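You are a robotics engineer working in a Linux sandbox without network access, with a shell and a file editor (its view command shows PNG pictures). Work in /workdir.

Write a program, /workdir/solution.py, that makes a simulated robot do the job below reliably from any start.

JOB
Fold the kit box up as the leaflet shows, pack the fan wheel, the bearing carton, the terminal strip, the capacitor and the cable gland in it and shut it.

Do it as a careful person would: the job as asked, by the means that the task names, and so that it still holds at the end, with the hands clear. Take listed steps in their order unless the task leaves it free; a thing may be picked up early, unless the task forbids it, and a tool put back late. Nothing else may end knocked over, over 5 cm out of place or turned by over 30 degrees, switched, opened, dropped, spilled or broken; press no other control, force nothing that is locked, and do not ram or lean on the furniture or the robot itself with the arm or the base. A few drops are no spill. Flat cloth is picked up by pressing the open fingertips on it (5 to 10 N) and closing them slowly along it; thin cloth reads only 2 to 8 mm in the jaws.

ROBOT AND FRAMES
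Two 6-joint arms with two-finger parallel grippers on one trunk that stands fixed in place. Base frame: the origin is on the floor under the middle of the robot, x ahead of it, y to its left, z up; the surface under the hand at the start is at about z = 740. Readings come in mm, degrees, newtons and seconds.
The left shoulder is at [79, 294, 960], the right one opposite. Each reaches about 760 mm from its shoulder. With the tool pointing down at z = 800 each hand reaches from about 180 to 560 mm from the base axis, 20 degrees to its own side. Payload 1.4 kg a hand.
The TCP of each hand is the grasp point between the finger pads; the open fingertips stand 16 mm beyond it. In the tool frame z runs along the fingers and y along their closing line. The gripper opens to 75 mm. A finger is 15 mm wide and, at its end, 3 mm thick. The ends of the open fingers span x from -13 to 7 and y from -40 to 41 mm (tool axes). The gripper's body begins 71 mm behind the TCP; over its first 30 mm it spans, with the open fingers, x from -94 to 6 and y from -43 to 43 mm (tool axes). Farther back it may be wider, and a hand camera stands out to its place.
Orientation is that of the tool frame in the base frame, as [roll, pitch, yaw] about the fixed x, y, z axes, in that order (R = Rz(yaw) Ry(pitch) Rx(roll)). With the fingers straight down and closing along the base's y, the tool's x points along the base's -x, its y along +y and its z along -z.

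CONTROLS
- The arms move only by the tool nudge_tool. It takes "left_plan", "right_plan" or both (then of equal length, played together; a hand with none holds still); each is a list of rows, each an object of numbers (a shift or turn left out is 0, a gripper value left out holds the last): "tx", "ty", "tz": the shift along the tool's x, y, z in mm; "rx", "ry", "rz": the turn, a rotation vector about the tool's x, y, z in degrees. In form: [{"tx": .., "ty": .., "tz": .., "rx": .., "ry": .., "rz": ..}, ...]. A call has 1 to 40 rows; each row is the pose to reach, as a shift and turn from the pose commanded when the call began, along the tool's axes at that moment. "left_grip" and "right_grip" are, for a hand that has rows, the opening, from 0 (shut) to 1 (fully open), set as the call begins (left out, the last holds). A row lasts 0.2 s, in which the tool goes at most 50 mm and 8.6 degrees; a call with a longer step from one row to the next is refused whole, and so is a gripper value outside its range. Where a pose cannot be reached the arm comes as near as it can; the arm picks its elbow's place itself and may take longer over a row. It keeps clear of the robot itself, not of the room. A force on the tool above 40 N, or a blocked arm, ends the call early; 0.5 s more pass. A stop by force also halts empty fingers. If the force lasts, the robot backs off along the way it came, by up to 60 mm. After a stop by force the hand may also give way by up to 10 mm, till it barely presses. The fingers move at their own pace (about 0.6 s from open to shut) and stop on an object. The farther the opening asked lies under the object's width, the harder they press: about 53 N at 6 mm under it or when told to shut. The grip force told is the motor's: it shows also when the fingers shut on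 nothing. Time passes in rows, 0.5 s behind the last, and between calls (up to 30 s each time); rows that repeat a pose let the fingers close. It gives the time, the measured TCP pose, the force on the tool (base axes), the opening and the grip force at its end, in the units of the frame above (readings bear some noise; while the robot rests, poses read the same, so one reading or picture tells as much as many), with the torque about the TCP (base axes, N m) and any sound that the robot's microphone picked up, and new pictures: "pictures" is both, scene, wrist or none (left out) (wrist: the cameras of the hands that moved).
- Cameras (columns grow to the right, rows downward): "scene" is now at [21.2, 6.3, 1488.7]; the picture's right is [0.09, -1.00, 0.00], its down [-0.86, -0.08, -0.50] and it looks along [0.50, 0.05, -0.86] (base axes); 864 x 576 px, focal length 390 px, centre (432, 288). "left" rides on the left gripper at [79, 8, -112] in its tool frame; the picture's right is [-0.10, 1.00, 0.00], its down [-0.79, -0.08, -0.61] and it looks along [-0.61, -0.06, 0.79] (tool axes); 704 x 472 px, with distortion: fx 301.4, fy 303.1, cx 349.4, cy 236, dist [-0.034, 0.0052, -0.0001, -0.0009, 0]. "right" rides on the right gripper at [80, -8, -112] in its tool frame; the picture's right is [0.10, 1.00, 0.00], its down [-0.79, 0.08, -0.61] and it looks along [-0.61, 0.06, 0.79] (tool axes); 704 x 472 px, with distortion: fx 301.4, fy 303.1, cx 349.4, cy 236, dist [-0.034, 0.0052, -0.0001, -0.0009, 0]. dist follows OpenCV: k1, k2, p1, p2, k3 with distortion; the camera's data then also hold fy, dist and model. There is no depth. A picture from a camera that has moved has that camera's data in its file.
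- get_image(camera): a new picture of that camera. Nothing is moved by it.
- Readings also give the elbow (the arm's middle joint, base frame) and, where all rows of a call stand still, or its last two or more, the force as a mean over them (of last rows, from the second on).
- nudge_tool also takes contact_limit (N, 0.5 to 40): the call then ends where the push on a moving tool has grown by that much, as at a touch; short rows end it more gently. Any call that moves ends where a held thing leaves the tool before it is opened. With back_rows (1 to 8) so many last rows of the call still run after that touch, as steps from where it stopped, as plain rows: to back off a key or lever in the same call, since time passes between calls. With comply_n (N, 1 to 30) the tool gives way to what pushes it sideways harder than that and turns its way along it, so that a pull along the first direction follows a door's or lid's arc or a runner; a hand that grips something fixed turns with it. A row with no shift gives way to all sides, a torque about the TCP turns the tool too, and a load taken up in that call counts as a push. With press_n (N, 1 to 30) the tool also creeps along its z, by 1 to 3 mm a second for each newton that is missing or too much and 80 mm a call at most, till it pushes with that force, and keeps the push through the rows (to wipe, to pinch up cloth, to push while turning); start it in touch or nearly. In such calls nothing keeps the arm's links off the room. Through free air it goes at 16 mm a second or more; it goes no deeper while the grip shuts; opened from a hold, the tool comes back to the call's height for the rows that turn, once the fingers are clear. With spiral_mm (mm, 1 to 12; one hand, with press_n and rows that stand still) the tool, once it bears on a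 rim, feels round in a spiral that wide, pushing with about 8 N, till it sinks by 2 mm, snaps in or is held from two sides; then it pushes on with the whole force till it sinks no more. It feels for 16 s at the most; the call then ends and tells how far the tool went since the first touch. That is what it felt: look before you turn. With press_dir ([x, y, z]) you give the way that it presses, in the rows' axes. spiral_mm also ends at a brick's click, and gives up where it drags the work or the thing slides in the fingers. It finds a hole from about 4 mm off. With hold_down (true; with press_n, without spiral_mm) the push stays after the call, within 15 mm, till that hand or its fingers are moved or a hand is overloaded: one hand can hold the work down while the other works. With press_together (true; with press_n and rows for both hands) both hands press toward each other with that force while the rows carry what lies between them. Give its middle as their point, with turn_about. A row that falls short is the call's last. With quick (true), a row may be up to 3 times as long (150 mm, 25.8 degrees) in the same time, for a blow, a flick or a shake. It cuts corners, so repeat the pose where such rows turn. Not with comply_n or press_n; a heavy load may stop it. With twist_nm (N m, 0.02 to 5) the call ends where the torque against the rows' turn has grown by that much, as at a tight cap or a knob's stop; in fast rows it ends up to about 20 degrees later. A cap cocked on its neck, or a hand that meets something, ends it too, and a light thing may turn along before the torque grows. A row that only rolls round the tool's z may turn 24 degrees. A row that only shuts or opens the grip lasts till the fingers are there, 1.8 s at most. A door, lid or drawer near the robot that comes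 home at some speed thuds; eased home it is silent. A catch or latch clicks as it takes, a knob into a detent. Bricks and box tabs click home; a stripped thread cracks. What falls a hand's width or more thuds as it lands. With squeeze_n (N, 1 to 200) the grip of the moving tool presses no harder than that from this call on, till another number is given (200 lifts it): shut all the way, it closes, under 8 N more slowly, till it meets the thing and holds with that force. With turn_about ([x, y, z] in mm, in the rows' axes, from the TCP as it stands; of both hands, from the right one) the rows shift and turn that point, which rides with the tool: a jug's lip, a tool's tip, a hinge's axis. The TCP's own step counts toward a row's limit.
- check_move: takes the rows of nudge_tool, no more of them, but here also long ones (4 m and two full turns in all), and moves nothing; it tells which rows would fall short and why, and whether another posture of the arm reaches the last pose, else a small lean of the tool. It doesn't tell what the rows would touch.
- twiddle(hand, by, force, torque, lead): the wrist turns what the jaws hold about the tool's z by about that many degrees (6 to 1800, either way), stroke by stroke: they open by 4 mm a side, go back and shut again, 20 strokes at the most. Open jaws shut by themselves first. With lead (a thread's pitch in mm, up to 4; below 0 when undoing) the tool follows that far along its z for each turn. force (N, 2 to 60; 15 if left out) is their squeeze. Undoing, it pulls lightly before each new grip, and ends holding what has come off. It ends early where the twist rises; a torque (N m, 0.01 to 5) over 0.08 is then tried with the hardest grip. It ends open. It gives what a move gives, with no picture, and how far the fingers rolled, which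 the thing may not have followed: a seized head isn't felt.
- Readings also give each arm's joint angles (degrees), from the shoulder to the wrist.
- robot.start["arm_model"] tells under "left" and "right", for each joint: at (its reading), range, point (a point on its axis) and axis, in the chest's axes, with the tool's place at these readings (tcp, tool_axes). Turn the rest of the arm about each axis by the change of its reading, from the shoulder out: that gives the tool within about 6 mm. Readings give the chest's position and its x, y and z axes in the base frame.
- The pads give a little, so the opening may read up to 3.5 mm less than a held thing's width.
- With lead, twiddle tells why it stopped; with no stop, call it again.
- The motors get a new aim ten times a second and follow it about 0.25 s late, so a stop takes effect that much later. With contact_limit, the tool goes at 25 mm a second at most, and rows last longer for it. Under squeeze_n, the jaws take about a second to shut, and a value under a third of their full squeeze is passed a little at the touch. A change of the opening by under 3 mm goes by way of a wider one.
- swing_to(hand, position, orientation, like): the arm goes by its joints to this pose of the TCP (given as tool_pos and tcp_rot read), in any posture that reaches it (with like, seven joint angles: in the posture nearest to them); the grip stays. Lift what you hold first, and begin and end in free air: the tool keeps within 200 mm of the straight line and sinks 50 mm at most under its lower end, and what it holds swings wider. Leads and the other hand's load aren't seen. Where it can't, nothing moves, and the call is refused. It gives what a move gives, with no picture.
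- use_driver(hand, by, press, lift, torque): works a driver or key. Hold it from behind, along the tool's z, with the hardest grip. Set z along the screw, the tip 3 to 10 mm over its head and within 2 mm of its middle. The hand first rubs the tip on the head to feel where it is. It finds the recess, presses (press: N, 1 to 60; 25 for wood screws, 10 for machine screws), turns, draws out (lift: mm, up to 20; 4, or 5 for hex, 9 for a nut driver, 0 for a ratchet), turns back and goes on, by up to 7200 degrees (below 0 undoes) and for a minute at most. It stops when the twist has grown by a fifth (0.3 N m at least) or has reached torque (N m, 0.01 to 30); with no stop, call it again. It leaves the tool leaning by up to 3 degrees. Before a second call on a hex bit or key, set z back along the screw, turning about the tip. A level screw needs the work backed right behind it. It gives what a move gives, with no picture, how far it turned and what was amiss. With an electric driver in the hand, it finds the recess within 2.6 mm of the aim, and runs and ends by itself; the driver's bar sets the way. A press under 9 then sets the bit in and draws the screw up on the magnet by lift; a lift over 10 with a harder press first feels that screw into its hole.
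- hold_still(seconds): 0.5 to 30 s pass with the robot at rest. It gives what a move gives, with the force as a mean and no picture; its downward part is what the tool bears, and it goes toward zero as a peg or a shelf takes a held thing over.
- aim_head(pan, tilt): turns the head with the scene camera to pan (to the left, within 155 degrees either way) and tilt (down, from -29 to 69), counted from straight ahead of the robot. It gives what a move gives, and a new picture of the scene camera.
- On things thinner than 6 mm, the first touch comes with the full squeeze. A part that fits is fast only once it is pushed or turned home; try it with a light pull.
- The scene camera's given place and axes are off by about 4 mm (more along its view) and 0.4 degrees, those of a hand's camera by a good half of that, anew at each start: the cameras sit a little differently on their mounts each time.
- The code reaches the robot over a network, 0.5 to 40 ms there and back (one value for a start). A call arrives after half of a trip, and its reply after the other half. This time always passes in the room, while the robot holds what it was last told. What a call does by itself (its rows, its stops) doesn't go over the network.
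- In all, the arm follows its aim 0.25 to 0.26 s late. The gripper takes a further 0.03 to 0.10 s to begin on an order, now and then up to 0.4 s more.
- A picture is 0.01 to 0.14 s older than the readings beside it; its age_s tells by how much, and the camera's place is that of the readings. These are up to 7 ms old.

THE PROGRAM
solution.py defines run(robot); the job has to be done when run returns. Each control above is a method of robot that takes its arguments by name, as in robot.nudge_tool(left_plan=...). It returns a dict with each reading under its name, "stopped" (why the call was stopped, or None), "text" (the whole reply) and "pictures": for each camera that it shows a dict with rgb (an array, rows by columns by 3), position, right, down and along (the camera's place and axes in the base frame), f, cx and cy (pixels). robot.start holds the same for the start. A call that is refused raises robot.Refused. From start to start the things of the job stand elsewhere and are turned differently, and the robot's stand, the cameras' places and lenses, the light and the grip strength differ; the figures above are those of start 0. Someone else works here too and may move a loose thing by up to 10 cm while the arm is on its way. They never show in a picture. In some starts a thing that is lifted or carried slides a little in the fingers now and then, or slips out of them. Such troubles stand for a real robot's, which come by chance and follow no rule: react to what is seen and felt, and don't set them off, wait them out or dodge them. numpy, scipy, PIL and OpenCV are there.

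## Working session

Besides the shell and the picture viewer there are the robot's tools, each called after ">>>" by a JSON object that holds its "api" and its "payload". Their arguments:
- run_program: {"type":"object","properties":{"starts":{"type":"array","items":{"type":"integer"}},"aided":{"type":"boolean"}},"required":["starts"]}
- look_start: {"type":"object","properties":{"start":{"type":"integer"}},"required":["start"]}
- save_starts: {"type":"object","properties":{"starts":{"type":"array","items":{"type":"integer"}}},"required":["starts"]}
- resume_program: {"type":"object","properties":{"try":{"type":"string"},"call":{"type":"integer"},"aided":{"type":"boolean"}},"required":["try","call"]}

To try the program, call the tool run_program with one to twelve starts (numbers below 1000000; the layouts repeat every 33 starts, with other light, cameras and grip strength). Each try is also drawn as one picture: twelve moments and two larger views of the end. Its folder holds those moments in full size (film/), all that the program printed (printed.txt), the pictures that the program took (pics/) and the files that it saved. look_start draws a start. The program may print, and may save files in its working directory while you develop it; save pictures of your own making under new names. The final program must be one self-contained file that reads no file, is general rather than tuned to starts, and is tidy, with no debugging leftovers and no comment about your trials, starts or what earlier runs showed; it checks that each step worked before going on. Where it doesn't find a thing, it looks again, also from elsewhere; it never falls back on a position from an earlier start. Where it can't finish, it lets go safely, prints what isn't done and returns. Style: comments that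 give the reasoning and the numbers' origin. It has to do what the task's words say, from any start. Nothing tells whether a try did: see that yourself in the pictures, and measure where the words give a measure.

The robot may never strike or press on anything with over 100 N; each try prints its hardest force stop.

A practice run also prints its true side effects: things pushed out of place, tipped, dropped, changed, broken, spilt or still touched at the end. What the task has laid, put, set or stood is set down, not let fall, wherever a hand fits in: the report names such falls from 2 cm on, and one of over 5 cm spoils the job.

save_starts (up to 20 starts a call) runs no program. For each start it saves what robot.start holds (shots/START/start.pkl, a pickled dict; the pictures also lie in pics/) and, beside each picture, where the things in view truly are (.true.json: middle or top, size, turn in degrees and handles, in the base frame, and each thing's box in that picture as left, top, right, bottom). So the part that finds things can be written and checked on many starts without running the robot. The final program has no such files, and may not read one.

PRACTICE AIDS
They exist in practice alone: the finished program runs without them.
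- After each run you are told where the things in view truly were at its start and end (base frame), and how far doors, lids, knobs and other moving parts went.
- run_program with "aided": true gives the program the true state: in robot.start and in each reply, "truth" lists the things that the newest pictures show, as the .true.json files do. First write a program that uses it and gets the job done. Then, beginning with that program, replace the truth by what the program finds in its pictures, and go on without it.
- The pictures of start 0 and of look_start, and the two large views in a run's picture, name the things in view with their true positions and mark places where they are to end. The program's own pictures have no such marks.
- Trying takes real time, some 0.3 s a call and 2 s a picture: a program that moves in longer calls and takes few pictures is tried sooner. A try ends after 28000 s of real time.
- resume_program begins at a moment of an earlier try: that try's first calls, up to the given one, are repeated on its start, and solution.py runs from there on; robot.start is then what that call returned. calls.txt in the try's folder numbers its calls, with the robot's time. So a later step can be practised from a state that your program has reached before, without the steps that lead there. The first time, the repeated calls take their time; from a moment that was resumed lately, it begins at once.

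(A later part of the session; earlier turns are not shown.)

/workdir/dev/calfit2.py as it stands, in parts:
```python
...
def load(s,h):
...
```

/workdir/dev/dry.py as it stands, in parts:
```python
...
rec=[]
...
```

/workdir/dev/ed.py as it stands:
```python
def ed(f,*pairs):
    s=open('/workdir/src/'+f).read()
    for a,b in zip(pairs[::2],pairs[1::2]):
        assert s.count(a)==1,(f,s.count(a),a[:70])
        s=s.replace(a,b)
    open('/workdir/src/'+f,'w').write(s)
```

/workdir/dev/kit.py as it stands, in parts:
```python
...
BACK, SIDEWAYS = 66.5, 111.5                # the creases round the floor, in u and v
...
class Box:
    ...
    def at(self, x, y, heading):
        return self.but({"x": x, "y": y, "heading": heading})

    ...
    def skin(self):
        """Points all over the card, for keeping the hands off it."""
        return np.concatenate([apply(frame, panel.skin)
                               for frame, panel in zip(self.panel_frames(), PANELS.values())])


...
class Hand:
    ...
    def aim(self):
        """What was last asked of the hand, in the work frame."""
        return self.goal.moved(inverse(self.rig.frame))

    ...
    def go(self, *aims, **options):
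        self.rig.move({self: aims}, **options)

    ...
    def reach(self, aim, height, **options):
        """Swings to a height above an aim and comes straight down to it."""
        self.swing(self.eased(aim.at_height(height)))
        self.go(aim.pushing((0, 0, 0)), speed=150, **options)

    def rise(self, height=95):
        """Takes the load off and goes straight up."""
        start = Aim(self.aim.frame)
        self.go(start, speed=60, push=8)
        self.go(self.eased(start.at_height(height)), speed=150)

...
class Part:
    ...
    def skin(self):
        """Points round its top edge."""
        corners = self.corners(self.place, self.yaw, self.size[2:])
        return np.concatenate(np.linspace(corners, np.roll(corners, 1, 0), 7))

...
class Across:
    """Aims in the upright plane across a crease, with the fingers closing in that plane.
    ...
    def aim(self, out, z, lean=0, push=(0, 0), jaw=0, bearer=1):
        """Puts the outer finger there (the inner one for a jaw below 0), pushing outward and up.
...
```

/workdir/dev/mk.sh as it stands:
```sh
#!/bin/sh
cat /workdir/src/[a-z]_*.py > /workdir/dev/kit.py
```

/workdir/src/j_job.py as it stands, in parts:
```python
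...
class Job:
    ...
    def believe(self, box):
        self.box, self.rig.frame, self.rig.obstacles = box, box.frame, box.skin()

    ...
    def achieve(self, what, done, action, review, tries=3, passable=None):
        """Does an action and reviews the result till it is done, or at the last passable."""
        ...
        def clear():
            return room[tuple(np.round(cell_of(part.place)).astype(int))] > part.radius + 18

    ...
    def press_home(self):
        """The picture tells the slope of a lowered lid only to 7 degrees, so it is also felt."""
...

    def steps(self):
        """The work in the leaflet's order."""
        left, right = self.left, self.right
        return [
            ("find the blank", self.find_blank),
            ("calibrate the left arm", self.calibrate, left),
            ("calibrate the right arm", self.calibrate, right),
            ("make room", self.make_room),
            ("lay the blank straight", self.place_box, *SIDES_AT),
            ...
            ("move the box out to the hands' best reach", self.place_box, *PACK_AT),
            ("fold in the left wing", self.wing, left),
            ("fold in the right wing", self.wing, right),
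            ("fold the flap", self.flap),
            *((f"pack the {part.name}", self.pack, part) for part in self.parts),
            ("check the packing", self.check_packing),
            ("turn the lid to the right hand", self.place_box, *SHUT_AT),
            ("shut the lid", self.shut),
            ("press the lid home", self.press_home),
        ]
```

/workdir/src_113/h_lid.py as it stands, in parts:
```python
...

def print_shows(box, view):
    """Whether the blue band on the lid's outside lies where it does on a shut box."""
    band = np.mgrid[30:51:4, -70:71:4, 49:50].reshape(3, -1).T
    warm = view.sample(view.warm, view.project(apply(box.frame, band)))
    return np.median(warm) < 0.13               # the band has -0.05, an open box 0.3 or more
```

```bash
cd /workdir; cat > /tmp/e.py <<'E'
import sys; sys.path.insert(0,'dev')
from ed import ed
ed('h_lid.py','''def print_shows(box, view):''','''def push_box(hand, distance):
    """Pushes the shut box along by the middle of its right side, which takes about 1 N."""
    plane = Across(hand, (0, -SIDEWAYS), -V)
    hand.reach(plane.aim(20, 22), 90, grip=0)
    hand.go(plane.aim(8 - distance, 22, 0, (-1, 0)), speed=30)
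    hand.go(plane.aim(25 - distance, 22))
    hand.rise()


def print_shows(box, view):''')
ed('j_job.py','''    def steps(self):''','''    def leave_on_table(self):
        """Where the table is far off, the hands' reach has kept the box jutting over its edge."""
        def overhang():
            return self.table.near - self.box.skin()[:, 0].min()

        self.achieve("pushing the box onto the table", lambda: overhang() < 15,
                     lambda: push_box(self.right, overhang() + 10), self.observe_shut)
        self.press_home()                       # does nothing unless the lid has sprung open

    def steps(self):''','''self.press_home),
        ]''','''self.press_home),
            ("leave the box safely on the table", self.leave_on_table),
        ]''')
E
python /tmp/e.py; sh dev/mk.sh; python dev/lint.py; ls runs/112_start122/job5*; cat > /tmp/m5.py <<'E'
import sys,time,glob; sys.path.insert(0,'/workdir/dev')
from dry import *
for hn in ('right','left'):
  for x,y in ((360,-20),(360,15),(385,15),(385,-30)):
    job=pickle.load(open(sorted(glob.glob('/workdir/runs/112_start122/job5??.pkl'))[-1],'rb'))[1]; job.believe(job.box.at(x,y,-90)); job.rig.call=lambda *a,**k: rec.append(None)
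    rec.clear(); o=job.table.near-job.box.skin()[:,0].min(); push_box(job.rig.hands[hn],o+10); R=[r for r in rec if r]; print(hn,x,y,round(o),min(R)[:4],min(r[5] for r in R))
E
OMP_NUM_THREADS=1 python /tmp/m5.py
```

```text
attrs never read set()
runs/112_start122/job505.pkl
runs/112_start122/job529.pkl
runs/112_start122/job56.pkl
right 360 -20 58 (np.float64(28.727207684372217), 'r', 3, 'push_box') 185.500000086
right 360 15 58 (np.float64(24.524141414390726), 'r', 3, 'push_box') 185.500000086
right 385 15 33 (np.float64(24.524141414562052), 'r', 3, 'push_box') 210.500000086
right 385 -30 33 (np.float64(29.75562623435932), 'r', 3, 'push_box') 210.500000086
left 360 -20 58 (np.float64(29.12095495958866), 'l', 3, 'push_box') 185.500000086
left 360 15 58 (np.float64(33.2330174242346), 'l', 3, 'push_box') 185.500000086
left 385 15 33 (np.float64(33.233017424279), 'l', 3, 'push_box') 210.500000086
left 385 -30 33 (np.float64(27.74746227914855), 'l', 3, 'push_box') 210.500000086
```

```bash
cd /workdir && ls && diff dev/kit.py solution.py | head -150 && wc -l solution.py dev/kit.py
```

```text
dev
pics
runs
shots
solution.py
src
src_086
src_087
src_091
src_102
src_104
src_109
src_111
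src_113
start0
1716,1724d1715
< def push_box(hand, distance):
<     """Pushes the shut box along by the middle of its right side, which takes about 1 N."""
<     plane = Across(hand, (0, -SIDEWAYS), -V)
<     hand.reach(plane.aim(20, 22), 90, grip=0)
<     hand.go(plane.aim(8 - distance, 22, 0, (-1, 0)), speed=30)
<     hand.go(plane.aim(25 - distance, 22))
<     hand.rise()
< 
< 
2262,2270d2252
<     def leave_on_table(self):
<         """Where the table is far off, the hands' reach has kept the box jutting over its edge."""
<         def overhang():
<             return self.table.near - self.box.skin()[:, 0].min()
< 
<         self.achieve("pushing the box onto the table", lambda: overhang() < 15,
<                      lambda: push_box(self.right, overhang() + 10), self.observe_shut)
<         self.press_home()                       # does nothing unless the lid has sprung open
< 
2301d2282
<             ("leave the box safely on the table", self.leave_on_table),
  2299 solution.py
  2318 dev/kit.py
  4617 total
```

```bash
cd /workdir && sed -n 1,520p dev/kit.py
```

```text
"""Fold the kit box as the leaflet shows, pack the five parts and shut the lid.

The box is modelled as stiff panels joined by creases.  That model is fitted to a picture after
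every action, which checks the action and tells where the next one must take place.  The arms are
soft and have no force sensor, so a push is made by commanding the joints ahead of the hand by as
much as their stiffness demands.  `Job.steps` lists the work in its order.

Units are mm, degrees and newtons.  The box frame has its origin on the table under the middle of
the box's floor; u points to the lid, v to the left of that, z up.
"""
import re
from contextlib import suppress
from itertools import product

import cv2
import numpy as np
from scipy.ndimage import binary_fill_holes, map_coordinates
from scipy.optimize import least_squares
from scipy.spatial.transform import Rotation
from scipy.stats.qmc import Halton

TABLE_Z = 740.0
HANDS = ("left", "right")
SIDE = {"left": 1, "right": -1}
OTHER = {"left": "right", "right": "left"}
U, V, UP = np.eye(3)


class Trouble(Exception):
    """Something did not go as planned."""


class Refusal(Trouble):
    """The robot has refused a call, and nothing has moved."""


# ---------------------------------------------------------------------------------- geometry

def sin(angle):
    return np.sin(np.radians(angle))


def cos(angle):
    return np.cos(np.radians(angle))


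def bearing(x, y):
    return np.degrees(np.arctan2(y, x))


def wrap(angle):
    return (angle + 180) % 360 - 180


def unit(vector):
    return np.asarray(vector, float) / (np.linalg.norm(vector) + 1e-9)


def rotation(vector):
    """Matrix of a rotation vector in degrees."""
    return cv2.Rodrigues(np.radians(np.asarray(vector, float)))[0]


def turn_of(matrix):
    """Rotation vector in degrees of a matrix or a pose."""
    return np.degrees(cv2.Rodrigues(matrix[:3, :3].copy())[0].ravel())


def pose(matrix=np.eye(3), place=(0, 0, 0)):
    result = np.eye(4)
    result[:3, :3], result[:3, 3] = matrix, place
    return result


def small_pose(six):
    """Pose from a shift and a rotation vector."""
    return pose(rotation(six[3:]), six[:3])


def six_of(frame):
    return np.r_[frame[:3, 3], turn_of(frame)]


def inverse(frame):
    return pose(frame[:3, :3].T, -frame[:3, :3].T @ frame[:3, 3])


def apply(frame, points):
    return np.asarray(points, float) @ frame[:3, :3].T + frame[:3, 3]


def about(point, vector):
    """Rotation about an axis through a point."""
    matrix = rotation(vector)
    return pose(matrix, point - matrix @ np.asarray(point, float))


def shifted(frame, shift):
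    return pose(frame[:3, :3], frame[:3, 3] + shift)


def between(start, end, share):
    turn = rotation(share * turn_of(inverse(start) @ end))
    return pose(start[:3, :3] @ turn, start[:3, 3] + share * (end - start)[:3, 3])


def on_table(x, y, heading):
    return pose(rotation(heading * UP), [x, y, TABLE_Z])


# ---------------------------------------------------------------------------------- the box

CARD = 3.0                                  # the card's thickness; the creases lie halfway up
BACK, SIDEWAYS = 66.5, 111.5                # the creases round the floor, in u and v
WALL, LID = 45.2, 122.9                     # from crease to crease


class Panel:
    """One stiff piece of the flat blank: its crease, its cut edges and the piece it hangs on."""

    def __init__(self, parent, crease, cuts, corners=()):
        self.parent = parent
        points = np.array([*crease, *corners, *(p for line in cuts for p in line)], float)
        self.outline = cv2.convexHull(points.astype("float32"))[:, 0].astype(float)
        middle = self.outline.mean(0)
        self.normals = np.array([self.outward(a, b, middle)[:2] for a, b in
                                 zip(self.outline, np.roll(self.outline, -1, 0))])
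        self.reach = (self.normals * self.outline).sum(1)
        self.pivot = np.r_[points[0], CARD / 2]
        self.axis = np.cross(UP, self.outward(points[0], points[1], middle))
        # Marks to look for, 5 mm apart: place, direction out of the panel, cut edge or crease.
        self.marks = []
        for line in cuts + [crease] * (parent is not None):
            for a, b in zip(np.array(line, float), np.array(line[1:], float)):
                count = int(np.linalg.norm(b - a) / 5)
                for share in (np.arange(count) + 0.5) / max(count, 1):
                    self.marks.append([*(a + share * (b - a)), CARD / 2,
                                       *self.outward(a, b, middle), line is not crease])
        grid = np.mgrid[-170:280:16, -160:161:16].reshape(2, -1).T
        inner = grid[(grid @ self.normals.T <= self.reach).all(1)]
        self.skin = np.array([mark[:3] for mark in self.marks] + [[*p, CARD / 2] for p in inner])

    @staticmethod
    def outward(a, b, middle):
        normal = unit([b[1] - a[1], a[0] - b[0], 0])
        return normal * np.sign(normal[:2] @ (a - middle))


def blank_panels():
    """The blank as measured in pictures of it lying flat, parents first."""
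    def across(u, v):
        return [(u, -v), (u, v)]

    def ends(*line):
        return [list(line), [(u, -v) for u, v in line]]

    tabbed = [(-118.5, 108.8), (-162.2, 106.5), (-162.2, 79), (-165.3, 77), (-165.3, 47),
              (-162.2, 45), (-162.2, 0)]
    panels = {
        "floor": Panel(None, across(BACK, SIDEWAYS), [], across(-BACK, SIDEWAYS)),
        "front wall": Panel("floor", across(-BACK, 111.5), ends((-BACK, 111.5), (-111.6, 111.5))),
        "wall top": Panel("front wall", across(-111.6, 108), [], across(-118.5, 108)),
        "inner wall": Panel("wall top", across(-118.5, 108.8), ends(*tabbed)),
        "back wall": Panel("floor", across(BACK, 111.5), ends((BACK, 111.5), (111.7, 111.5))),
        "lid": Panel("back wall", across(111.7, 107), [], across(234.6, 107)),
        "flap": Panel("lid", across(234.6, 102.5),
                      ends((234.6, 102.5), (271.3, 90.4), (271.3, 0))),
    }
    for hand, s in SIDE.items():
        side = hand + " side"
        panels[side] = Panel("floor", [(-63.2, s * SIDEWAYS), (63.2, s * SIDEWAYS)],
                             [[(-63.2, s * 156.5), (63.2, s * 156.5)]])
        for name, root, corner, end in ((" front ear", -63.2, -104, -123.5),
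                                        (" back ear", 63.2, 97, 115)):
            cut = [(root, s * 115), (end, s * 115), (end, s * 145), (corner, s * 155),
                   (root, s * 155)]
            panels[hand + name] = Panel(side, [cut[0], cut[-1]], [cut])
        cut = [(u, s * v) for u, v in ((117, 107), (121, 120), (135, 133), (157, 145), (214, 145),
                                       (227.3, 107))]
        panels[hand + " wing"] = Panel("lid", [cut[0], cut[-1]], [cut])
    return panels


PANELS = blank_panels()
CREASES = list(PANELS)[1:]
MARKS = np.array([mark for panel in PANELS.values() for mark in panel.marks])
OWNER = np.array([i for i, panel in enumerate(PANELS.values()) for _ in panel.marks])


class Box:
    """Where the box stands (x, y, heading of u) and how far each crease is folded."""

    KEYS = ["x", "y", "heading"] + CREASES

    def __init__(self, values=None):
        self.values = {**dict.fromkeys(self.KEYS, 0.0), **(values or {})}

    def __getitem__(self, key):
        return self.values[key]

    def but(self, changes):
        return Box({**self.values, **changes})

    def at(self, x, y, heading):
        return self.but({"x": x, "y": y, "heading": heading})

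    @property
    def frame(self):
        return on_table(self["x"], self["y"], self["heading"])

    def panel_frames(self):
        """For each panel, what takes it from the flat blank to its place in the base frame."""
        frames = {"floor": self.frame}
        for name in CREASES:
            panel = PANELS[name]
            frames[name] = frames[panel.parent] @ about(panel.pivot, panel.axis * self[name])
        return np.array(list(frames.values()))

    def outlines(self):
        return [apply(frame, np.c_[panel.outline, np.full(len(panel.outline), CARD / 2)])
                for frame, panel in zip(self.panel_frames(), PANELS.values())]

    def skin(self):
        """Points all over the card, for keeping the hands off it."""
        return np.concatenate([apply(frame, panel.skin)
                               for frame, panel in zip(self.panel_frames(), PANELS.values())])


# ---------------------------------------------------------------------------------- pictures

MAP_CELL = 2.0                              # mm to a cell of the table's map
MAP_X, MAP_Y = np.meshgrid(np.arange(60, 900, MAP_CELL), np.arange(-700, 700, MAP_CELL),
                           indexing="ij")
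MAP_ORIGIN = np.array([MAP_X[0, 0], MAP_Y[0, 0]])


def camera_pose(picture):
    axes = np.c_[picture["right"], picture["down"], picture["along"]]
    return pose(Rotation.from_matrix(axes).as_matrix(), picture["position"])


def cell_of(xy):
    """Row and column in the table's map."""
    return (np.asarray(xy)[..., :2] - MAP_ORIGIN) / MAP_CELL


def map_distance(place):
    return np.hypot(MAP_X - place[0], MAP_Y - place[1])


def paint(polygons, shape=MAP_X.shape):
    """Mask of polygons whose corners are given as (row, column)."""
    mask = np.zeros(shape, "uint8")
    for polygon in polygons:
        hull = cv2.convexHull(np.round(polygon[:, ::-1] * 16).astype("int32"))
        cv2.fillConvexPoly(mask, hull, 1, shift=4)
    return mask


def grown(mask, cells):
    """The mask widened by so many cells, or narrowed for a number below 0."""
    size = 2 * int(abs(cells)) + 1
    disc = cv2.getStructuringElement(cv2.MORPH_ELLIPSE, (size, size))
    return (cv2.dilate if cells > 0 else cv2.erode)(mask.astype("uint8"), disc) > 0


class View:
    """A picture with the pose of its camera.

    Colours are kept as logarithms and counted from the table's own colour, which takes out the
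    camera's brightness and cast: `light` is the brightness, `warm` is red over blue (about 0.5
    on card, in light or shade).
    """

    def __init__(self, picture, camera):
        self.picture, self.camera = picture, camera
        smooth = cv2.GaussianBlur(picture["rgb"].astype("float32"), (0, 0), 0.6)
        colour = np.log(smooth + 6)
        self.colour = colour - self.table_colour(colour)
        self.light = self.colour.mean(2)
        self.warm = self.colour[..., 0] - self.colour[..., 2]
        self.black = grown(grown((self.light < -0.55) & (self.warm < 0.3), -1), 2)

    def table_colour(self, colour):
        """The commonest colour on the work area among those that are neither dark nor brown."""
        seen = self.mapped(colour)[(abs(MAP_X - 480) < 230) & (abs(MAP_Y) < 500)][::7]
        seen = seen[np.isfinite(seen[:, 0])]
        if len(seen) < 200:
            seen = colour[::5, ::5].reshape(-1, 3)
        seen = seen[seen.mean(1) > np.percentile(seen.mean(1), 75) - 0.5]
        warm = seen[:, 0] - seen[:, 2]
        return np.median(seen[warm < np.percentile(warm, 10) + 0.2], 0)

    def project(self, points, camera=None):
        """Pixels (column, row) of points of the base frame."""
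        local = apply(inverse(self.camera if camera is None else camera), points)
        x, y = np.moveaxis(local[..., :2] / np.maximum(local[..., 2:], 1e-3), -1, 0)
        if "dist" in self.picture:
            k1, k2, p1, p2, _ = self.picture["dist"]
            r2 = np.minimum(x * x + y * y, 4)
            radial = 1 + k1 * r2 + k2 * r2 * r2
            x, y = (x * radial + 2 * p1 * x * y + p2 * (r2 + 2 * x * x),
                    y * radial + p1 * (r2 + 2 * y * y) + 2 * p2 * x * y)
        lens = self.picture
        return np.stack([lens["f"] * x + lens["cx"] - 0.5,
                         lens.get("fy", lens["f"]) * y + lens["cy"] - 0.5], -1)

    def mapped(self, image, height=0):
        """An image laid on the table's map, or on a plane above it; NaN outside the picture."""
        points = np.stack([MAP_X, MAP_Y, np.full(MAP_X.shape, TABLE_Z + height)], -1)
        pixels = np.clip(self.project(points), -99, 9999).astype("float32")
        return cv2.remap(image.astype("float32"), pixels, None, cv2.INTER_LINEAR,
                         borderValue=(np.nan,) * 4)

    def shadow(self, points, height=0):
        """The map's cells that points in the air hide from the camera."""
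        eye = self.camera[:3, 3]
        stretch = (eye[2] - TABLE_Z - height) / (eye[2] - points[:, 2:])
        return cell_of(eye + (points - eye) * stretch)

    def sample(self, image, pixels, outside=np.nan):
        return map_coordinates(image, [pixels[..., 1], pixels[..., 0]], order=1, cval=outside)


def hit_distances(frames, eye, targets):
    """Share of the way from the eye to each target at which each panel is met (inf: missed)."""
    shares = np.full((len(frames), len(targets)), np.inf)
    for i, (frame, panel) in enumerate(zip(frames, PANELS.values())):
        start, rays = apply(inverse(frame), eye), (targets - eye) @ frame[:3, :3]
        share = (CARD / 2 - start[2]) / (rays[:, 2] + 1e-9)
        points = start[:2] + share[:, None] * rays[:, :2]
        inside = (points @ panel.normals.T <= panel.reach).all(1) & (share > 0)
        shares[i, inside] = share[inside]
    return shares


class Edges:
    """The marks of a box that a camera should see, and the step of colour expected at each."""

    def __init__(self, box, view):
        self.view = view
        frames, eye = box.panel_frames(), view.camera[:3, 3]
        faces = frames[:, :3, 2] * np.sign(((eye - frames[:, :3, 3] - CARD / 2 * frames[:, :3, 2])
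                                            * frames[:, :3, 2]).sum(1))[:, None]
        turns, cut = frames[OWNER, :3, :3], MARKS[:, 6] > 0
        points = np.einsum("nij,nj->ni", turns, MARKS[:, :3]) + frames[OWNER, :3, 3]
        outward = np.einsum("nij,nj->ni", turns, MARKS[:, 3:6])
        along = np.cross(outward, turns[:, :, 2])
        across = np.cross(along, points - eye)
        across *= (np.sign((across * outward).sum(1)) / np.linalg.norm(across, axis=1))[:, None]
        # A cut edge shows the face that lies farther out, a crease the face towards the camera.
        face = np.sign((np.where(cut[:, None], across, faces[OWNER]) * turns[:, :, 2]).sum(1))
        blockers = hit_distances(frames, eye, points)
        beyond = hit_distances(frames, eye, points + 4 * across)
        blockers[OWNER, np.arange(len(OWNER))] = beyond[OWNER, np.arange(len(OWNER))] = np.inf
        distance = np.linalg.norm(points - eye, axis=1)
        # Light comes mainly from above: an upright face is about 0.6 as bright as a flat one.
        shade = np.log(0.6 + 0.4 * np.maximum(faces[:, 2], -0.5))
        free = np.isinf(beyond.min(0))
        step = np.where(free, 0.5, shade[OWNER] - shade[beyond.argmin(0)])
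        points = points + turns[:, :, 2] * (face * CARD / 2)[:, None]
        pixels = view.project(points)
        height, width = view.light.shape
        keep = ((blockers.min(0) > 1 - 2 / distance) & (abs(step) > 0.15)
                & (abs(pixels - [width / 2, height / 2]) < [width / 2 - 4, height / 2 - 4]).all(1))
        tangent = (view.project(points + along) - pixels)[keep]
        self.normal = tangent[:, ::-1] * [1, -1] / np.linalg.norm(tangent, axis=1)[:, None]
        self.normal *= np.sign((self.normal * (view.project(points + across)
                                               - pixels)[keep]).sum(1))[:, None]
        self.flat = (MARKS[:, :3] + UP * (face * CARD / 2)[:, None])[keep]
        self.owner, self.pixels = OWNER[keep], pixels[keep]
        self.free, self.step = free[keep], step[keep]

    def points(self, box):
        frames = box.panel_frames()[self.owner]
        return np.einsum("nij,nj->ni", frames[:, :3, :3], self.flat) + frames[:, :3, 3]

    def response(self, reach):
        """Seen step over expected step, every half pixel across each mark; NaN where hidden."""
        offsets = np.arange(-reach - 1.5, reach + 1.6, 0.5)
        line = self.pixels[:, None] + offsets[:, None] * self.normal[:, None]
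        profile = np.where(self.free[:, None], self.view.sample(self.view.warm, line),
                           self.view.sample(self.view.light, line))
        profile[self.view.sample(self.view.black, line, True)] = np.nan
        return offsets[3:-3], (profile[:, :-6] - profile[:, 6:]) / self.step[:, None]

    def found(self):
        """For each mark: 1 where the edge is there, 0 where it is not, NaN where hidden."""
        return np.clip(self.response(0.5)[1].max(1) / 0.7, 0, 1)

    def score(self):
        return np.nansum(abs(self.step) * (self.found() - 0.5))

    def targets(self, reach):
        """The pixel of the best edge near each mark, and a weight for it."""
        offsets, response = self.response(reach)
        response = np.nan_to_num(response)
        best = (response * (1 - 0.4 * (offsets / reach) ** 2))[:, 1:-1].argmax(1) + 1
        before, peak, after = (response[np.arange(len(best)), best + i] for i in (-1, 0, 1))
        bend = np.minimum(before - 2 * peak + after, -1e-6)     # of a parabola through the three
        fine = np.clip(0.25 * (before - after) / bend, -1, 1)
        weight = (peak > 0.35) * np.where(self.free, 1.0, 0.4)
        return self.pixels + (offsets[best] + fine)[:, None] * self.normal, weight


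def agreement(box, view):
    """The share of the box's edges that the picture shows where they are believed to be."""
    return np.nanmean(Edges(box, view).found())


def settle(misses, spread, weight, tolerance):
    """Robust least squares; returns the parameters and their information matrix."""
    values, prior = np.zeros(len(spread)), np.diag(1 / np.square(spread))
    start = misses(values)
    slopes = np.array([(misses(0.01 * step) - start) / 0.01 for step in np.eye(len(spread))]).T
    for _ in range(6):
        trust = weight / (1 + ((start + slopes @ values) / tolerance) ** 2)
        information = slopes.T @ (slopes * trust[:, None])
        values = -np.linalg.solve(information + prior, slopes.T @ (trust * start))
    return values, information


def refine_box(box, view, keys, reaches=(6, 4, 3, 2)):
    """Moves the named values of the box till its edges lie on those of the picture."""
    for reach in reaches:
        edges = Edges(box, view)
        targets, weight = edges.targets(reach)

        def changed(values, box=box):
            return box.but({key: box[key] + value for key, value in zip(keys, values)})

        def misses(values):
            return ((view.project(edges.points(changed(values))) - targets) * edges.normal).sum(1)

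        box = changed(settle(misses, np.full(len(keys), 4.0), weight, reach / 4)[0])
    return box


def refine_camera(box, view, reaches):
    """Moves the view's camera till the known box fits; returns the fit's information matrix."""
    for reach in reaches:
        edges = Edges(box, view)
        (targets, weight), points = edges.targets(reach), edges.points(box)

        def misses(values):
            pixels = view.project(points, view.camera @ small_pose(values))
            return ((pixels - targets) * edges.normal).sum(1)

        values, information = settle(misses, [10, 10, 10, 3, 3, 3], weight, reach / 5)
        view.camera = view.camera @ small_pose(values)
    return information


def match_outline(box, view, turns):
    """Finds the place and heading at which the box's outline best covers the card in view."""
    card = np.nan_to_num(view.mapped(np.where(view.black, 0, np.clip(view.warm / 0.25 - 1, -1, 1))))
    card = cv2.resize(card, None, fx=0.5, fy=0.5, interpolation=cv2.INTER_AREA)
    margin, best = 80, (-np.inf, box)               # 80 double cells hold the whole blank
    card = np.pad(card, margin)
    for turn in turns:
        turned = box.but({"heading": box["heading"] + turn})
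        middle = cell_of([box["x"], box["y"]])
        shadows = [(view.shadow(outline) - middle) / 2 + margin for outline in turned.outlines()]
        mask = paint(shadows, (2 * margin + 1,) * 2)
        fit = cv2.matchTemplate(card, (mask - 0.5 * (grown(mask, 3) - mask)).astype("float32"),
                                cv2.TM_CCORR)
        if fit.max() > best[0]:
            x, y = MAP_ORIGIN + MAP_CELL * (2 * np.array(np.unravel_index(fit.argmax(), fit.shape))
                                            + 0.5)
            best = fit.max(), turned.but({"x": x, "y": y})
    return best[1]


def scan_creases(box, view, ranges):
    """Tries all combinations of the given angles and keeps the one that fits best."""
    grid = np.stack(np.meshgrid(*ranges.values()), -1).reshape(-1, len(ranges))
    return max([box] + [box.but(dict(zip(ranges, angles))) for angles in grid],
               key=lambda guess: Edges(guess, view).score())


# ---------------------------------------------------------------------------------- the arms

FINGERTIPS = pose(place=(0, 0, 16))         # the program's tool frame, seen from the TCP
JAW = 75.0
JOINTS = [0, 1, 3, 4, 5, 6]                 # the third of the seven readings never moves
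STIFFNESS = np.array([80, 80, 80, 10, 10, 10.0])    # N m / rad: a joint's torque over its lag
ELBOW_UP = np.array([20, 20, 90, 70, 90, 0.0])      # where the search for joint angles begins


class Aim:
    """Where the fingertips are to be, and the force and torque (N mm) they are to exert there."""

    def __init__(self, frame, force=(0, 0, 0), torque=(0, 0, 0)):
        self.frame, self.load = frame, np.array([force, torque], float)

    def moved(self, motion):
        return Aim(motion @ self.frame, *self.load @ motion[:3, :3].T)

    def pushing(self, force):
        return Aim(self.frame, force)

    def raised(self, height):
        return Aim(shifted(self.frame, height * UP))

    def at_height(self, height):
        return self.raised(height - self.frame[2, 3])

    def towards(self, other, share):
        return Aim(between(self.frame, other.frame, share),
                   *(self.load + share * (other.load - self.load)))


def pointing(place, fingers, camera_side, force=(0, 0, 0), torque=(0, 0, 0)):
    """Aim with the fingers along one direction and the hand's camera towards another."""
    z = unit(fingers)
    x = unit(camera_side - z * (z @ camera_side))
    return Aim(pose(np.c_[x, np.cross(z, x), z], place), force, torque)


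def clearance(aim, jaw, points):
```

```bash
cd /workdir && sed -n 1880,2318p dev/kit.py; cat dev/go.sh; tail -30 runs/113_start155/calls.txt
```

```text
        """The box, or a better stand if the hand would meet the robot's body at its front ear."""
        def root(box):
            return apply(box.frame, [-BACK, hand.side * SIDEWAYS, 0])[0]

        def cost(box):
            nearest = np.concatenate(box.outlines())[:, 0].min()    # the robot bars it at 115 mm
            return (2 * max(290 - root(box), 0) + 3 * max(140 - nearest, 0)
                    + abs(box["heading"]) + 0.2 * abs(box["y"]))

        others = [self.clear_of_leaflet(box.at(SIDES_AT[0], y * hand.side, turn * hand.side))
                  for y in (-135, -80, 0, 70, 135) for turn in (0, -10, -22)]
        return box if root(box) > 265 else min(others, key=cost)

    def route(self, start, goal):
        """Poses from one to the other.  A half turn takes the lid by the right, which is free."""
        turn = wrap(goal["heading"] - start["heading"])
        turn += 360 * (turn < -150)
        places = np.linspace([start[key] for key in POSE],
                             [goal["x"], goal["y"], start["heading"] + turn], 13)
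        return [start] + [self.clear_of_leaflet(start.at(*place)) for place in places[1:]]

    def place_box(self, x, y, heading):
        self.station = self.stand(x, y, heading)
        self.move_box()

    def move_box(self, slack=1):
        """Brings the box to its station, if it is farther off than the hands' reach allows for."""
        goal, expected = self.station, {}

        def there(slack=slack):
            off = abs(six_of(inverse(goal.frame) @ self.box.frame))
            return np.hypot(*off[:2]) < 17 * slack and off[5] < 7 * slack

        def slide():
            route = self.route(self.box, goal)
            route = [box for box in route if abs(box["heading"] - route[0]["heading"]) <= 100]
            expected.update({key: route[-1][key] for key in POSE})
            if self.locked:
                carry_box(self.right, route)
            else:
                slide_box(self.rig, route, self.table.near)
            self.box = route[-1]
            if self.locked:                     # the squeeze lets the tabs ride up in their slots
                self.observe()
                if there():
                    seat_tabs(self.left)

        self.achieve("moving the box", there, slide, lambda: self.observe(expected), tries=5,
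                     passable=lambda: there(slack + 1.5))

    # ------------------------------------------------------------------------------ the parts

    def locate(self, part):
        """Finds a part with the scene camera, or else with a hand's camera over each side."""
        if part.find(self.view, self.table.wide, self.box):
            return
        for y, x in product((330, -330, 130, -130), (300, 420)):
            hand = self.left if y > 0 else self.right
            aim = pointing([x, y, TABLE_Z + 190], [0.2, 0, -1], -U)
            hand.swing(aim.moved(inverse(self.rig.frame)))
            hand.go(hand.aim, grip=JAW)
            view = hand.look()
            hand.park()
            if part.find(view, self.table.wide, self.box):
                return
        if not (self.locked and self.inside(part)):
            raise Trouble(f"the {part.name} is not to be seen")
        print(f"The {part.name} went into the box and lies nowhere else, but is hidden there.")

    def review(self, part):
        self.observe()
        self.locate(part)

    def inside(self, part):
        u, v, _ = apply(inverse(self.box.frame), [*part.place, TABLE_Z])
        return abs(u) < BACK and abs(v) < SIDEWAYS

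    def grasps(self, part, crosswise):
        """Each hand, facing and lean that reaches the part and the gap it leaves, easiest first."""
        options, floor = [], CARD * self.inside(part)
        things = np.concatenate([self.box.skin()]
                                + [other.skin() for other in self.parts if other is not part])
        things = things[things[:, 2] > TABLE_Z + 2 * CARD * self.inside(part)]
        step = 30 if part.round else 90 if crosswise or part.size[0] == part.size[1] else 180
        for hand, facing in product(self.rig.hands.values(), part.yaw + np.arange(0, 360, step)):
            askew = abs(wrap(facing - bearing(*(hand.arm.points[0][:2] - part.place))))
            cost = 0.1 * askew + part.width(facing) - 0.2 * hand.side * part.place[1]
            # Leaning more than 42 degrees, the camera would meet the table.
            for lean in (0, 10, 20, 28, 35, 42, -15, -28):
                if askew > 108 or cost > 300:
                    break
                aim = over_part(part.place, facing, lean, floor)
                if (clearance(aim, JAW, PLATE_EDGE) > 11
                        and min(hand.arm.room(aim.raised(z).frame) for z in (0, 45)) > 2):
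                    # Nothing else may lie between the fingers, or it would be carried along.
                    gap = min(14, *(clearance(aim, jaw, things)
                                    for jaw in np.linspace(0, part.width(facing) + 20, 6)))
                    tight = 4 * gap + 15 * min(gap - 2, 0)
                    options.append((cost + abs(lean) - tight, hand, facing, lean, gap))
                    cost += 200 * (gap > 2)     # one more lean is only for want of better
        if not options:
            raise Trouble(f"the {part.name} is out of reach")
        return [option[1:] for option in sorted(options, key=lambda option: option[0])]

    def take(self, part, crosswise):
        """Grips the part by the easiest grasp that the robot allows; returns hand and lean."""
        self.rig.frame = np.eye(4)
        for hand, facing, lean, gap in self.grasps(part, crosswise):
            aim = over_part(part.place, facing, lean, CARD * self.inside(part))
            with suppress(Refusal):
                hand.other.park()
                hand.swing(hand.eased(aim.raised(90)))
                if len(hand.feasible([aim.raised(45), aim])) == 2:
                    break
        else:
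            raise Trouble(f"the {part.name} is out of reach")
        width = part.width(facing)
        hand.go(aim.raised(45), speed=150, grip=min(width + np.clip(14 + gap, 8, 28), JAW),
                squeeze=200)
        hand.go(aim, speed=70)
        hand.go(aim, grip=0, squeeze=30)
        if not 10 < hand.jaw < 1.45 * width:
            raise Trouble(f"the {part.name} is not in the fingers")
        return hand, lean

    @staticmethod
    def set_down(part, hand, way, aim, opening):
        """Carries the part along a way, lowers it till it bears on something and lets go."""
        try:
            lifted = hand.aim.raised(CARRY)
            hand.go(lifted, hand.midway(lifted, way[0]), *way, speed=130, turn=8)
            hand.go(aim.raised(10), speed=80)
            hand.go(aim.raised(-1).pushing(-2.5 * UP), speed=20)
        finally:
            part.place = hand.now[:2, 3]        # also where to look for it if it has slipped out
        if hand.jaw < 8:
            raise Trouble(f"the {part.name} has slipped out")
        hand.go(Aim(hand.now), grip=min(hand.jaw + opening, JAW), squeeze=200)
        hand.go(*(hand.eased(hand.aim.raised(z)) for z in (60, 140)), speed=150)

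    def working_area(self):
        """The map's cells that the box and the hands will sweep while it is folded."""
        flat, turned = self.stand(*SIDES_AT), self.stand(*FRONT_AT)
        boxes = self.route(self.box, flat)
        for hand in self.rig.hands.values():
            boxes += self.route(self.ear_stand(hand, flat), turned)
        area = paint([cell_of(outline) for box in boxes for outline in box.outlines()]) > 0
        return area | (map_distance([flat["x"], flat["y"]]) < 190)

    def free_spot(self, part, room, shoulder, lean):
        """The nearest place for a part that is clear, on the table and within easy reach."""
        span = map_distance(shoulder)
        # Each need that a cell falls short of counts against it, the table's edge above all.
        needs = [(20, part.radius + 15 - distance_to(~self.table.top)),
                 (4, part.radius + 32 - room), (4, 250 - MAP_X),
                 (4, span - 425 - 4 * min(lean, 0)), (4, 260 + 4 * max(lean, 0) - span),
                 (0.1, map_distance(part.place))]
        needs += [(5, part.radius + other.radius + 40 - map_distance(other.place))
                  for other in self.parts if other is not part]
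        best = sum(weight * np.maximum(need, 0) for weight, need in needs).argmin()
        return np.array([MAP_X.flat[best], MAP_Y.flat[best]])

    def set_aside(self, part, room):
        """Moves a part that is in the way, or that only a leaning hand reaches, to a free spot."""
        def clear():
            return room[tuple(np.round(cell_of(part.place)).astype(int))] > part.radius + 18

        def settled():
            return clear() and abs(self.grasps(part, True)[0][2]) < 20

        def move():
            hand, lean = self.take(part, True)
            shoulder = hand.arm.points[0][:2]
            spot = self.free_spot(part, room, shoulder, lean)
            aim = over_part(spot, bearing(*(shoulder - spot)), lean)
            self.set_down(part, hand, [aim.raised(CARRY)], aim, 22)

        self.achieve(f"setting the {part.name} aside", settled, move, lambda: self.review(part),
                     tries=5, passable=clear)

    def make_room(self):
        for part in self.parts:
            self.locate(part)
        room = distance_to(self.working_area())
        # The outer ones first, which frees their places for the others.
        for part in sorted(self.parts, key=lambda part: -abs(part.place[1])):
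            self.set_aside(part, room)

    def footprint(self, part):
        """The least and the greatest u and v of a part."""
        corners = apply(inverse(self.box.frame), part.corners(part.place, part.yaw, [0]))[:, :2]
        return corners.min(0), corners.max(0)

    def free_berth(self, part):
        """The part's berth, moved as far as the parts in the box make it needful."""
        spots = np.mgrid[-30:45:2, -84:85:2].reshape(2, -1).T
        half = part.size[1::-1] / 2
        low, high = np.array(STOWAGE)
        gap = np.minimum(spots - half - low, high - half - spots).min(1)
        for other in self.parts:
            if other is not part and self.inside(other):
                low, high = self.footprint(other)
                apart = np.maximum(low - spots, spots - high) - half - [8, 0]   # 8 for a finger
                gap = np.minimum(gap, apart.max(1))
        cost = np.linalg.norm(spots - part.berth, axis=1) + 20 * np.maximum(6 - gap, 0)
        return spots[cost.argmin()]

    def packed(self, part):
        low, high = self.footprint(part)
        return (low > STOWAGE[0]).all() and (high < STOWAGE[1]).all()

    def draw_in(self, part):
        """Slides a part off the walls with the fingertips pressed on its top."""
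        low, high = self.footprint(part)
        shift = np.maximum(STOWAGE[0] - low + 14, 0) - np.maximum(high - STOWAGE[1] + 14, 0)
        top, shift = np.r_[(low + high) / 2, CARD + part.size[2]], np.r_[shift, 0]
        hand = self.left if top[1] > 0 else self.right
        aim = pointing(top, -UP, hand.outward, -4 * UP)
        hand.reach(aim.raised(15), 110, grip=20)        # astride a round part, so it cannot roll
        hand.go(aim, aim.moved(pose(place=shift)).pushing(2 * unit(shift) - 4 * UP), speed=20)
        hand.rise(110)

    def pack(self, part):
        def move():
            frame = self.box.frame
            u, v, _ = apply(inverse(frame), [*part.place, TABLE_Z])
            space = abs(v) - SIDEWAYS - part.radius
            if abs(v) > SIDEWAYS and space < 18 and abs(u) < BACK + 45:
                # It has fallen so near to a wall that the box must make room for the fingers.
                self.place_box(PACK_AT[0], self.box["y"] - np.sign(v) * (50 - space), 0)
                return
            if self.inside(part) and self.grasps(part, False)[0][3] < 2:
                self.draw_in(part)              # it has fallen where the fingers find no room
                return
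            hand, lean = self.take(part, False)
            facing = self.box["heading"] + 90 * hand.side
            berth = over_part(apply(frame, [*self.free_berth(part), 0]), facing, lean, CARD)
            way = [berth.raised(CARRY)]
            if not self.inside(part):
                corner, gate = (over_part(apply(frame, [15, np.sign(v) * wide, 0]), facing, lean)
                                for wide in (SIDEWAYS + 125, SIDEWAYS + 55))
                # It stays low till it is beside the box, so that it has not far to fall, and
                # from behind it comes round a corner, so that the hand's body misses the lid.
                way = [hand.eased(corner.raised(CARRY))] * int(u > 15) + [
                    gate.raised(CARRY), gate.raised(OVER_WALL), berth.raised(OVER_WALL - CARD)]
            self.set_down(part, hand, way, berth, 9)

        def review():
            self.review(part)
            for earlier in self.parts[:self.parts.index(part)]:
                earlier.find(self.view, self.table.wide, self.box)

        self.locate(part)
        self.fold(f"packing the {part.name}", lambda: self.packed(part), move, review, tries=7,
                  passable=lambda: self.inside(part))

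    def check_packing(self):
        """A part may have pushed another one about, so all are looked at once more."""
        for part in self.parts:
            self.pack(part)

    # ------------------------------------------------------------------------------ the folds

    def fold(self, what, done, action, review, **options):
        """As `achieve`, but a box that has been pushed off its station is first brought back."""
        def attempt():
            self.move_box(slack=2)
            action()

        self.achieve(what, done, attempt, review, **options)

    def side(self, hand):
        name = f"{hand.name} side"
        expected = {name: 88, f"{hand.name} front ear": -12, f"{hand.name} back ear": -12}
        self.fold(f"folding the {name}", lambda: self.box[name] > 72,
                  lambda: fold_side(hand, self.box[name]),
                  lambda: self.observe(expected, {name: np.arange(0, 125, 6)}))

    def ears(self, hand):
        names = {-1: f"{hand.name} front ear", 1: f"{hand.name} back ear"}
        scans = [{name: np.arange(-20, 125, 6)} for name in names.values()]

        def unfolded():
            return [end for end, name in names.items() if self.box[name] < 64]

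        self.station = self.ear_stand(hand, self.box)
        self.move_box()
        self.fold(f"folding the {hand.name} ears", lambda: not unfolded(),
                  lambda: fold_ears(hand, unfolded()),
                  lambda: self.observe(dict.fromkeys(names.values(), 84), *scans))

    def upright(self, hand):
        name = f"{hand.name} side"
        self.fold(f"straightening the {name}", lambda: self.box[name] > 83,
                  lambda: straighten_side(hand, self.box[name]),
                  lambda: self.observe({}, {name: np.arange(60, 110, 4)}),
                  tries=1, passable=lambda: self.box[name] > 70)

    def first_bend(self, holder, end, name):
        self.fold(f"bending the {name}", lambda: self.box[name] > 13,
                  lambda: tip_over_wall(holder, end),
                  lambda: self.observe({name: 18}, {name: np.arange(0, 50, 3)}),
                  tries=4, passable=lambda: self.box[name] > 9)

    def front(self):
        names = "front wall", "wall top", "inner wall"
        sprung = [dict(zip(names, np.c_[list(angles)])) for angles in (
            (20, 0, 0), (45, 5, 5), (45, 40, 40), (70, 40, 40), (70, 63, 80), (86, 63, 80))]
        # Locked, the three creases make 268 degrees; a wall that has sprung out again has 230.
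        self.fold("rolling the front wall", lambda: sum(self.box[name] for name in names) > 255,
                  lambda: roll_front(self.left), lambda: self.observe(TRAY, *sprung),
                  passable=lambda: self.rig.clicks >= 2)
        self.box, self.locked = self.box.but(TRAY), True

    def observe_lid(self, expected, *scans):
        """As `observe`, after a search over the two creases that carry the lid."""
        self.observe(expected, {"back wall": np.arange(10, 70, 7), "lid": np.arange(0, 65, 7)},
                     *scans)

    def lid(self):
        self.fold("raising the lid", lambda: Lid.of(self.box).slope > 58,
                  lambda: raise_lid(self.right, self.box),
                  lambda: self.observe_lid({"back wall": 44, "lid": 31}))

    def wing(self, hand):
        name = f"{hand.name} wing"
        # Below 80 degrees a wing may land on the side wall instead of inside it.
        self.fold(f"folding the {name}", lambda: self.box[name] > 80,
                  lambda: fold_wing(hand, self.box),
                  lambda: self.observe_lid({name: 86}, {name: np.arange(0, 115, 6)}),
                  passable=lambda: self.box[name] > 72)

    def flap(self):
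        self.fold("folding the flap", lambda: self.box["flap"] > 45,
                  lambda: fold_flap(self.right, self.box),
                  lambda: self.observe_lid({"flap": 60}, {"flap": np.arange(0, 100, 6)}))

    def lid_down(self):
        return Lid.of(self.box).slope > 150

    def observe_shut(self):
        """Only the flap's friction holds the lid, so it is either down or wide open."""
        self.rig.obstacles = np.concatenate([self.box.but(state).skin() for state in (SHUT, AJAR)])
        self.view = self.rig.look(self.gaze)
        shut = self.fitted(self.box.but(SHUT), [{"lid": np.arange(72, 97, 4)}])
        if print_shows(shut, self.view):
            self.believe(shut)
        else:
            self.box = self.box.but(AJAR)
            self.observe_lid({}, {"flap": np.arange(36, 100, 9)})

    def make_way_for_wings(self):
        """A side wall that a knock has left leaning in by 2 degrees is enough to bar a wing."""
        station = self.station
        self.let_go()
        self.observe_shut()
        try:
            self.place_box(*PACK_AT)
            spread_sides(self.rig)
        finally:
            self.station = station              # the next attempt takes the box back there

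    def shut(self):
        def close():
            front, back = Across(self.left, (-68, 0), -U), Across(self.right, (68, 0), U)
            if lower_lid(front, back, Lid.of(self.box)):
                tuck_flap(front, back, depths.pop(0))
            else:
                self.make_way_for_wings()

        depths = [21, 24, 27, 21, 18]           # the flap goes in from 16 to about 30
        self.fold("shutting the lid", self.lid_down, close, self.observe_shut, tries=len(depths))

    def press_home(self):
        """The picture tells the slope of a lowered lid only to 7 degrees, so it is also felt."""
        def press():
            self.shut()                         # in case it has sprung open again
            self.lid_home = press_lid(self.left)

        self.achieve("pressing the lid home", lambda: self.lid_home and self.lid_down(), press,
                     self.observe_shut)

    def leave_on_table(self):
        """Where the table is far off, the hands' reach has kept the box jutting over its edge."""
        def overhang():
            return self.table.near - self.box.skin()[:, 0].min()

        self.achieve("pushing the box onto the table", lambda: overhang() < 15,
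                     lambda: push_box(self.right, overhang() + 10), self.observe_shut)
        self.press_home()                       # does nothing unless the lid has sprung open

    def steps(self):
        """The work in the leaflet's order."""
        left, right = self.left, self.right
        return [
            ("find the blank", self.find_blank),
            ("calibrate the left arm", self.calibrate, left),
            ("calibrate the right arm", self.calibrate, right),
            ("make room", self.make_room),
            ("lay the blank straight", self.place_box, *SIDES_AT),
            ("fold up the left side", self.side, left),
            ("fold up the right side", self.side, right),
            ("fold in the left ears", self.ears, left),
            ("fold in the right ears", self.ears, right),
            ("straighten the left side", self.upright, left),
            ("straighten the right side", self.upright, right),
            ("turn the front wall to the left hand", self.place_box, *FRONT_AT),
            ("bend the front wall", self.first_bend, left, -1, "front wall"),
            ("roll the front wall over", self.front),
            ("bend the back wall", self.first_bend, right, 1, "back wall"),
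            ("turn the box back", self.place_box, *PACK_AT),
            ("raise the back wall and the lid", self.lid),
            ("move the box out to the hands' best reach", self.place_box, *PACK_AT),
            ("fold in the left wing", self.wing, left),
            ("fold in the right wing", self.wing, right),
            ("fold the flap", self.flap),
            *((f"pack the {part.name}", self.pack, part) for part in self.parts),
            ("check the packing", self.check_packing),
            ("turn the lid to the right hand", self.place_box, *SHUT_AT),
            ("shut the lid", self.shut),
            ("press the lid home", self.press_home),
            ("leave the box safely on the table", self.leave_on_table),
        ]


def run(robot):
    job = Job(robot)
    steps = job.steps()
    for count, (_, step, *arguments) in enumerate(steps):
        try:
            step(*arguments)
        except Exception as trouble:            # whatever it is, the hands must come clear
            job.let_go()
            with suppress(Trouble):
                job.rig.park()
            left_over = "; ".join(name for name, *_ in steps[count:])
            print(f"Stopped: {trouble}.  Not done: {left_over}.")
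            return
    print("The box is folded, packed and shut.")
#!/bin/sh
# go.sh "kwargs": writes the dev solution
sh /workdir/dev/mk.sh; python -m pyflakes /workdir/dev/kit.py 2>/dev/null
printf "import sys; sys.path.insert(0,'/workdir/dev')\nimport harness\ndef run(robot): harness.run(robot,$1)\n" > /workdir/solution.py
483 802.8 s nudge_tool
484 804.0 s swing_to
485 804.9 s nudge_tool
486 807.8 s nudge_tool
487 810.0 s nudge_tool
488 811.9 s nudge_tool
489 815.5 s nudge_tool
490 816.4 s nudge_tool
491 817.3 s nudge_tool
492 818.6 s nudge_tool
493 819.3 s nudge_tool
494 820.0 s nudge_tool
495 820.9 s nudge_tool
496 821.9 s nudge_tool
497 822.6 s nudge_tool
498 823.7 s nudge_tool
499 824.6 s nudge_tool
500 825.5 s nudge_tool
501 828.0 s nudge_tool
502 829.6 s swing_to
503 830.9 s swing_to
504 830.9 s get_image
505 832.9 s swing_to
506 834.2 s nudge_tool
507 836.1 s nudge_tool
508 841.6 s hold_still
509 842.5 s nudge_tool
510 843.4 s nudge_tool
511 845.0 s swing_to
512 845.0 s get_image
```

```bash
cd /workdir && sh dev/mk.sh && python dev/lint.py && cp dev/kit.py solution.py && rm -rf src_114 && cp -r src src_114
```

```text
attrs never read set()
```

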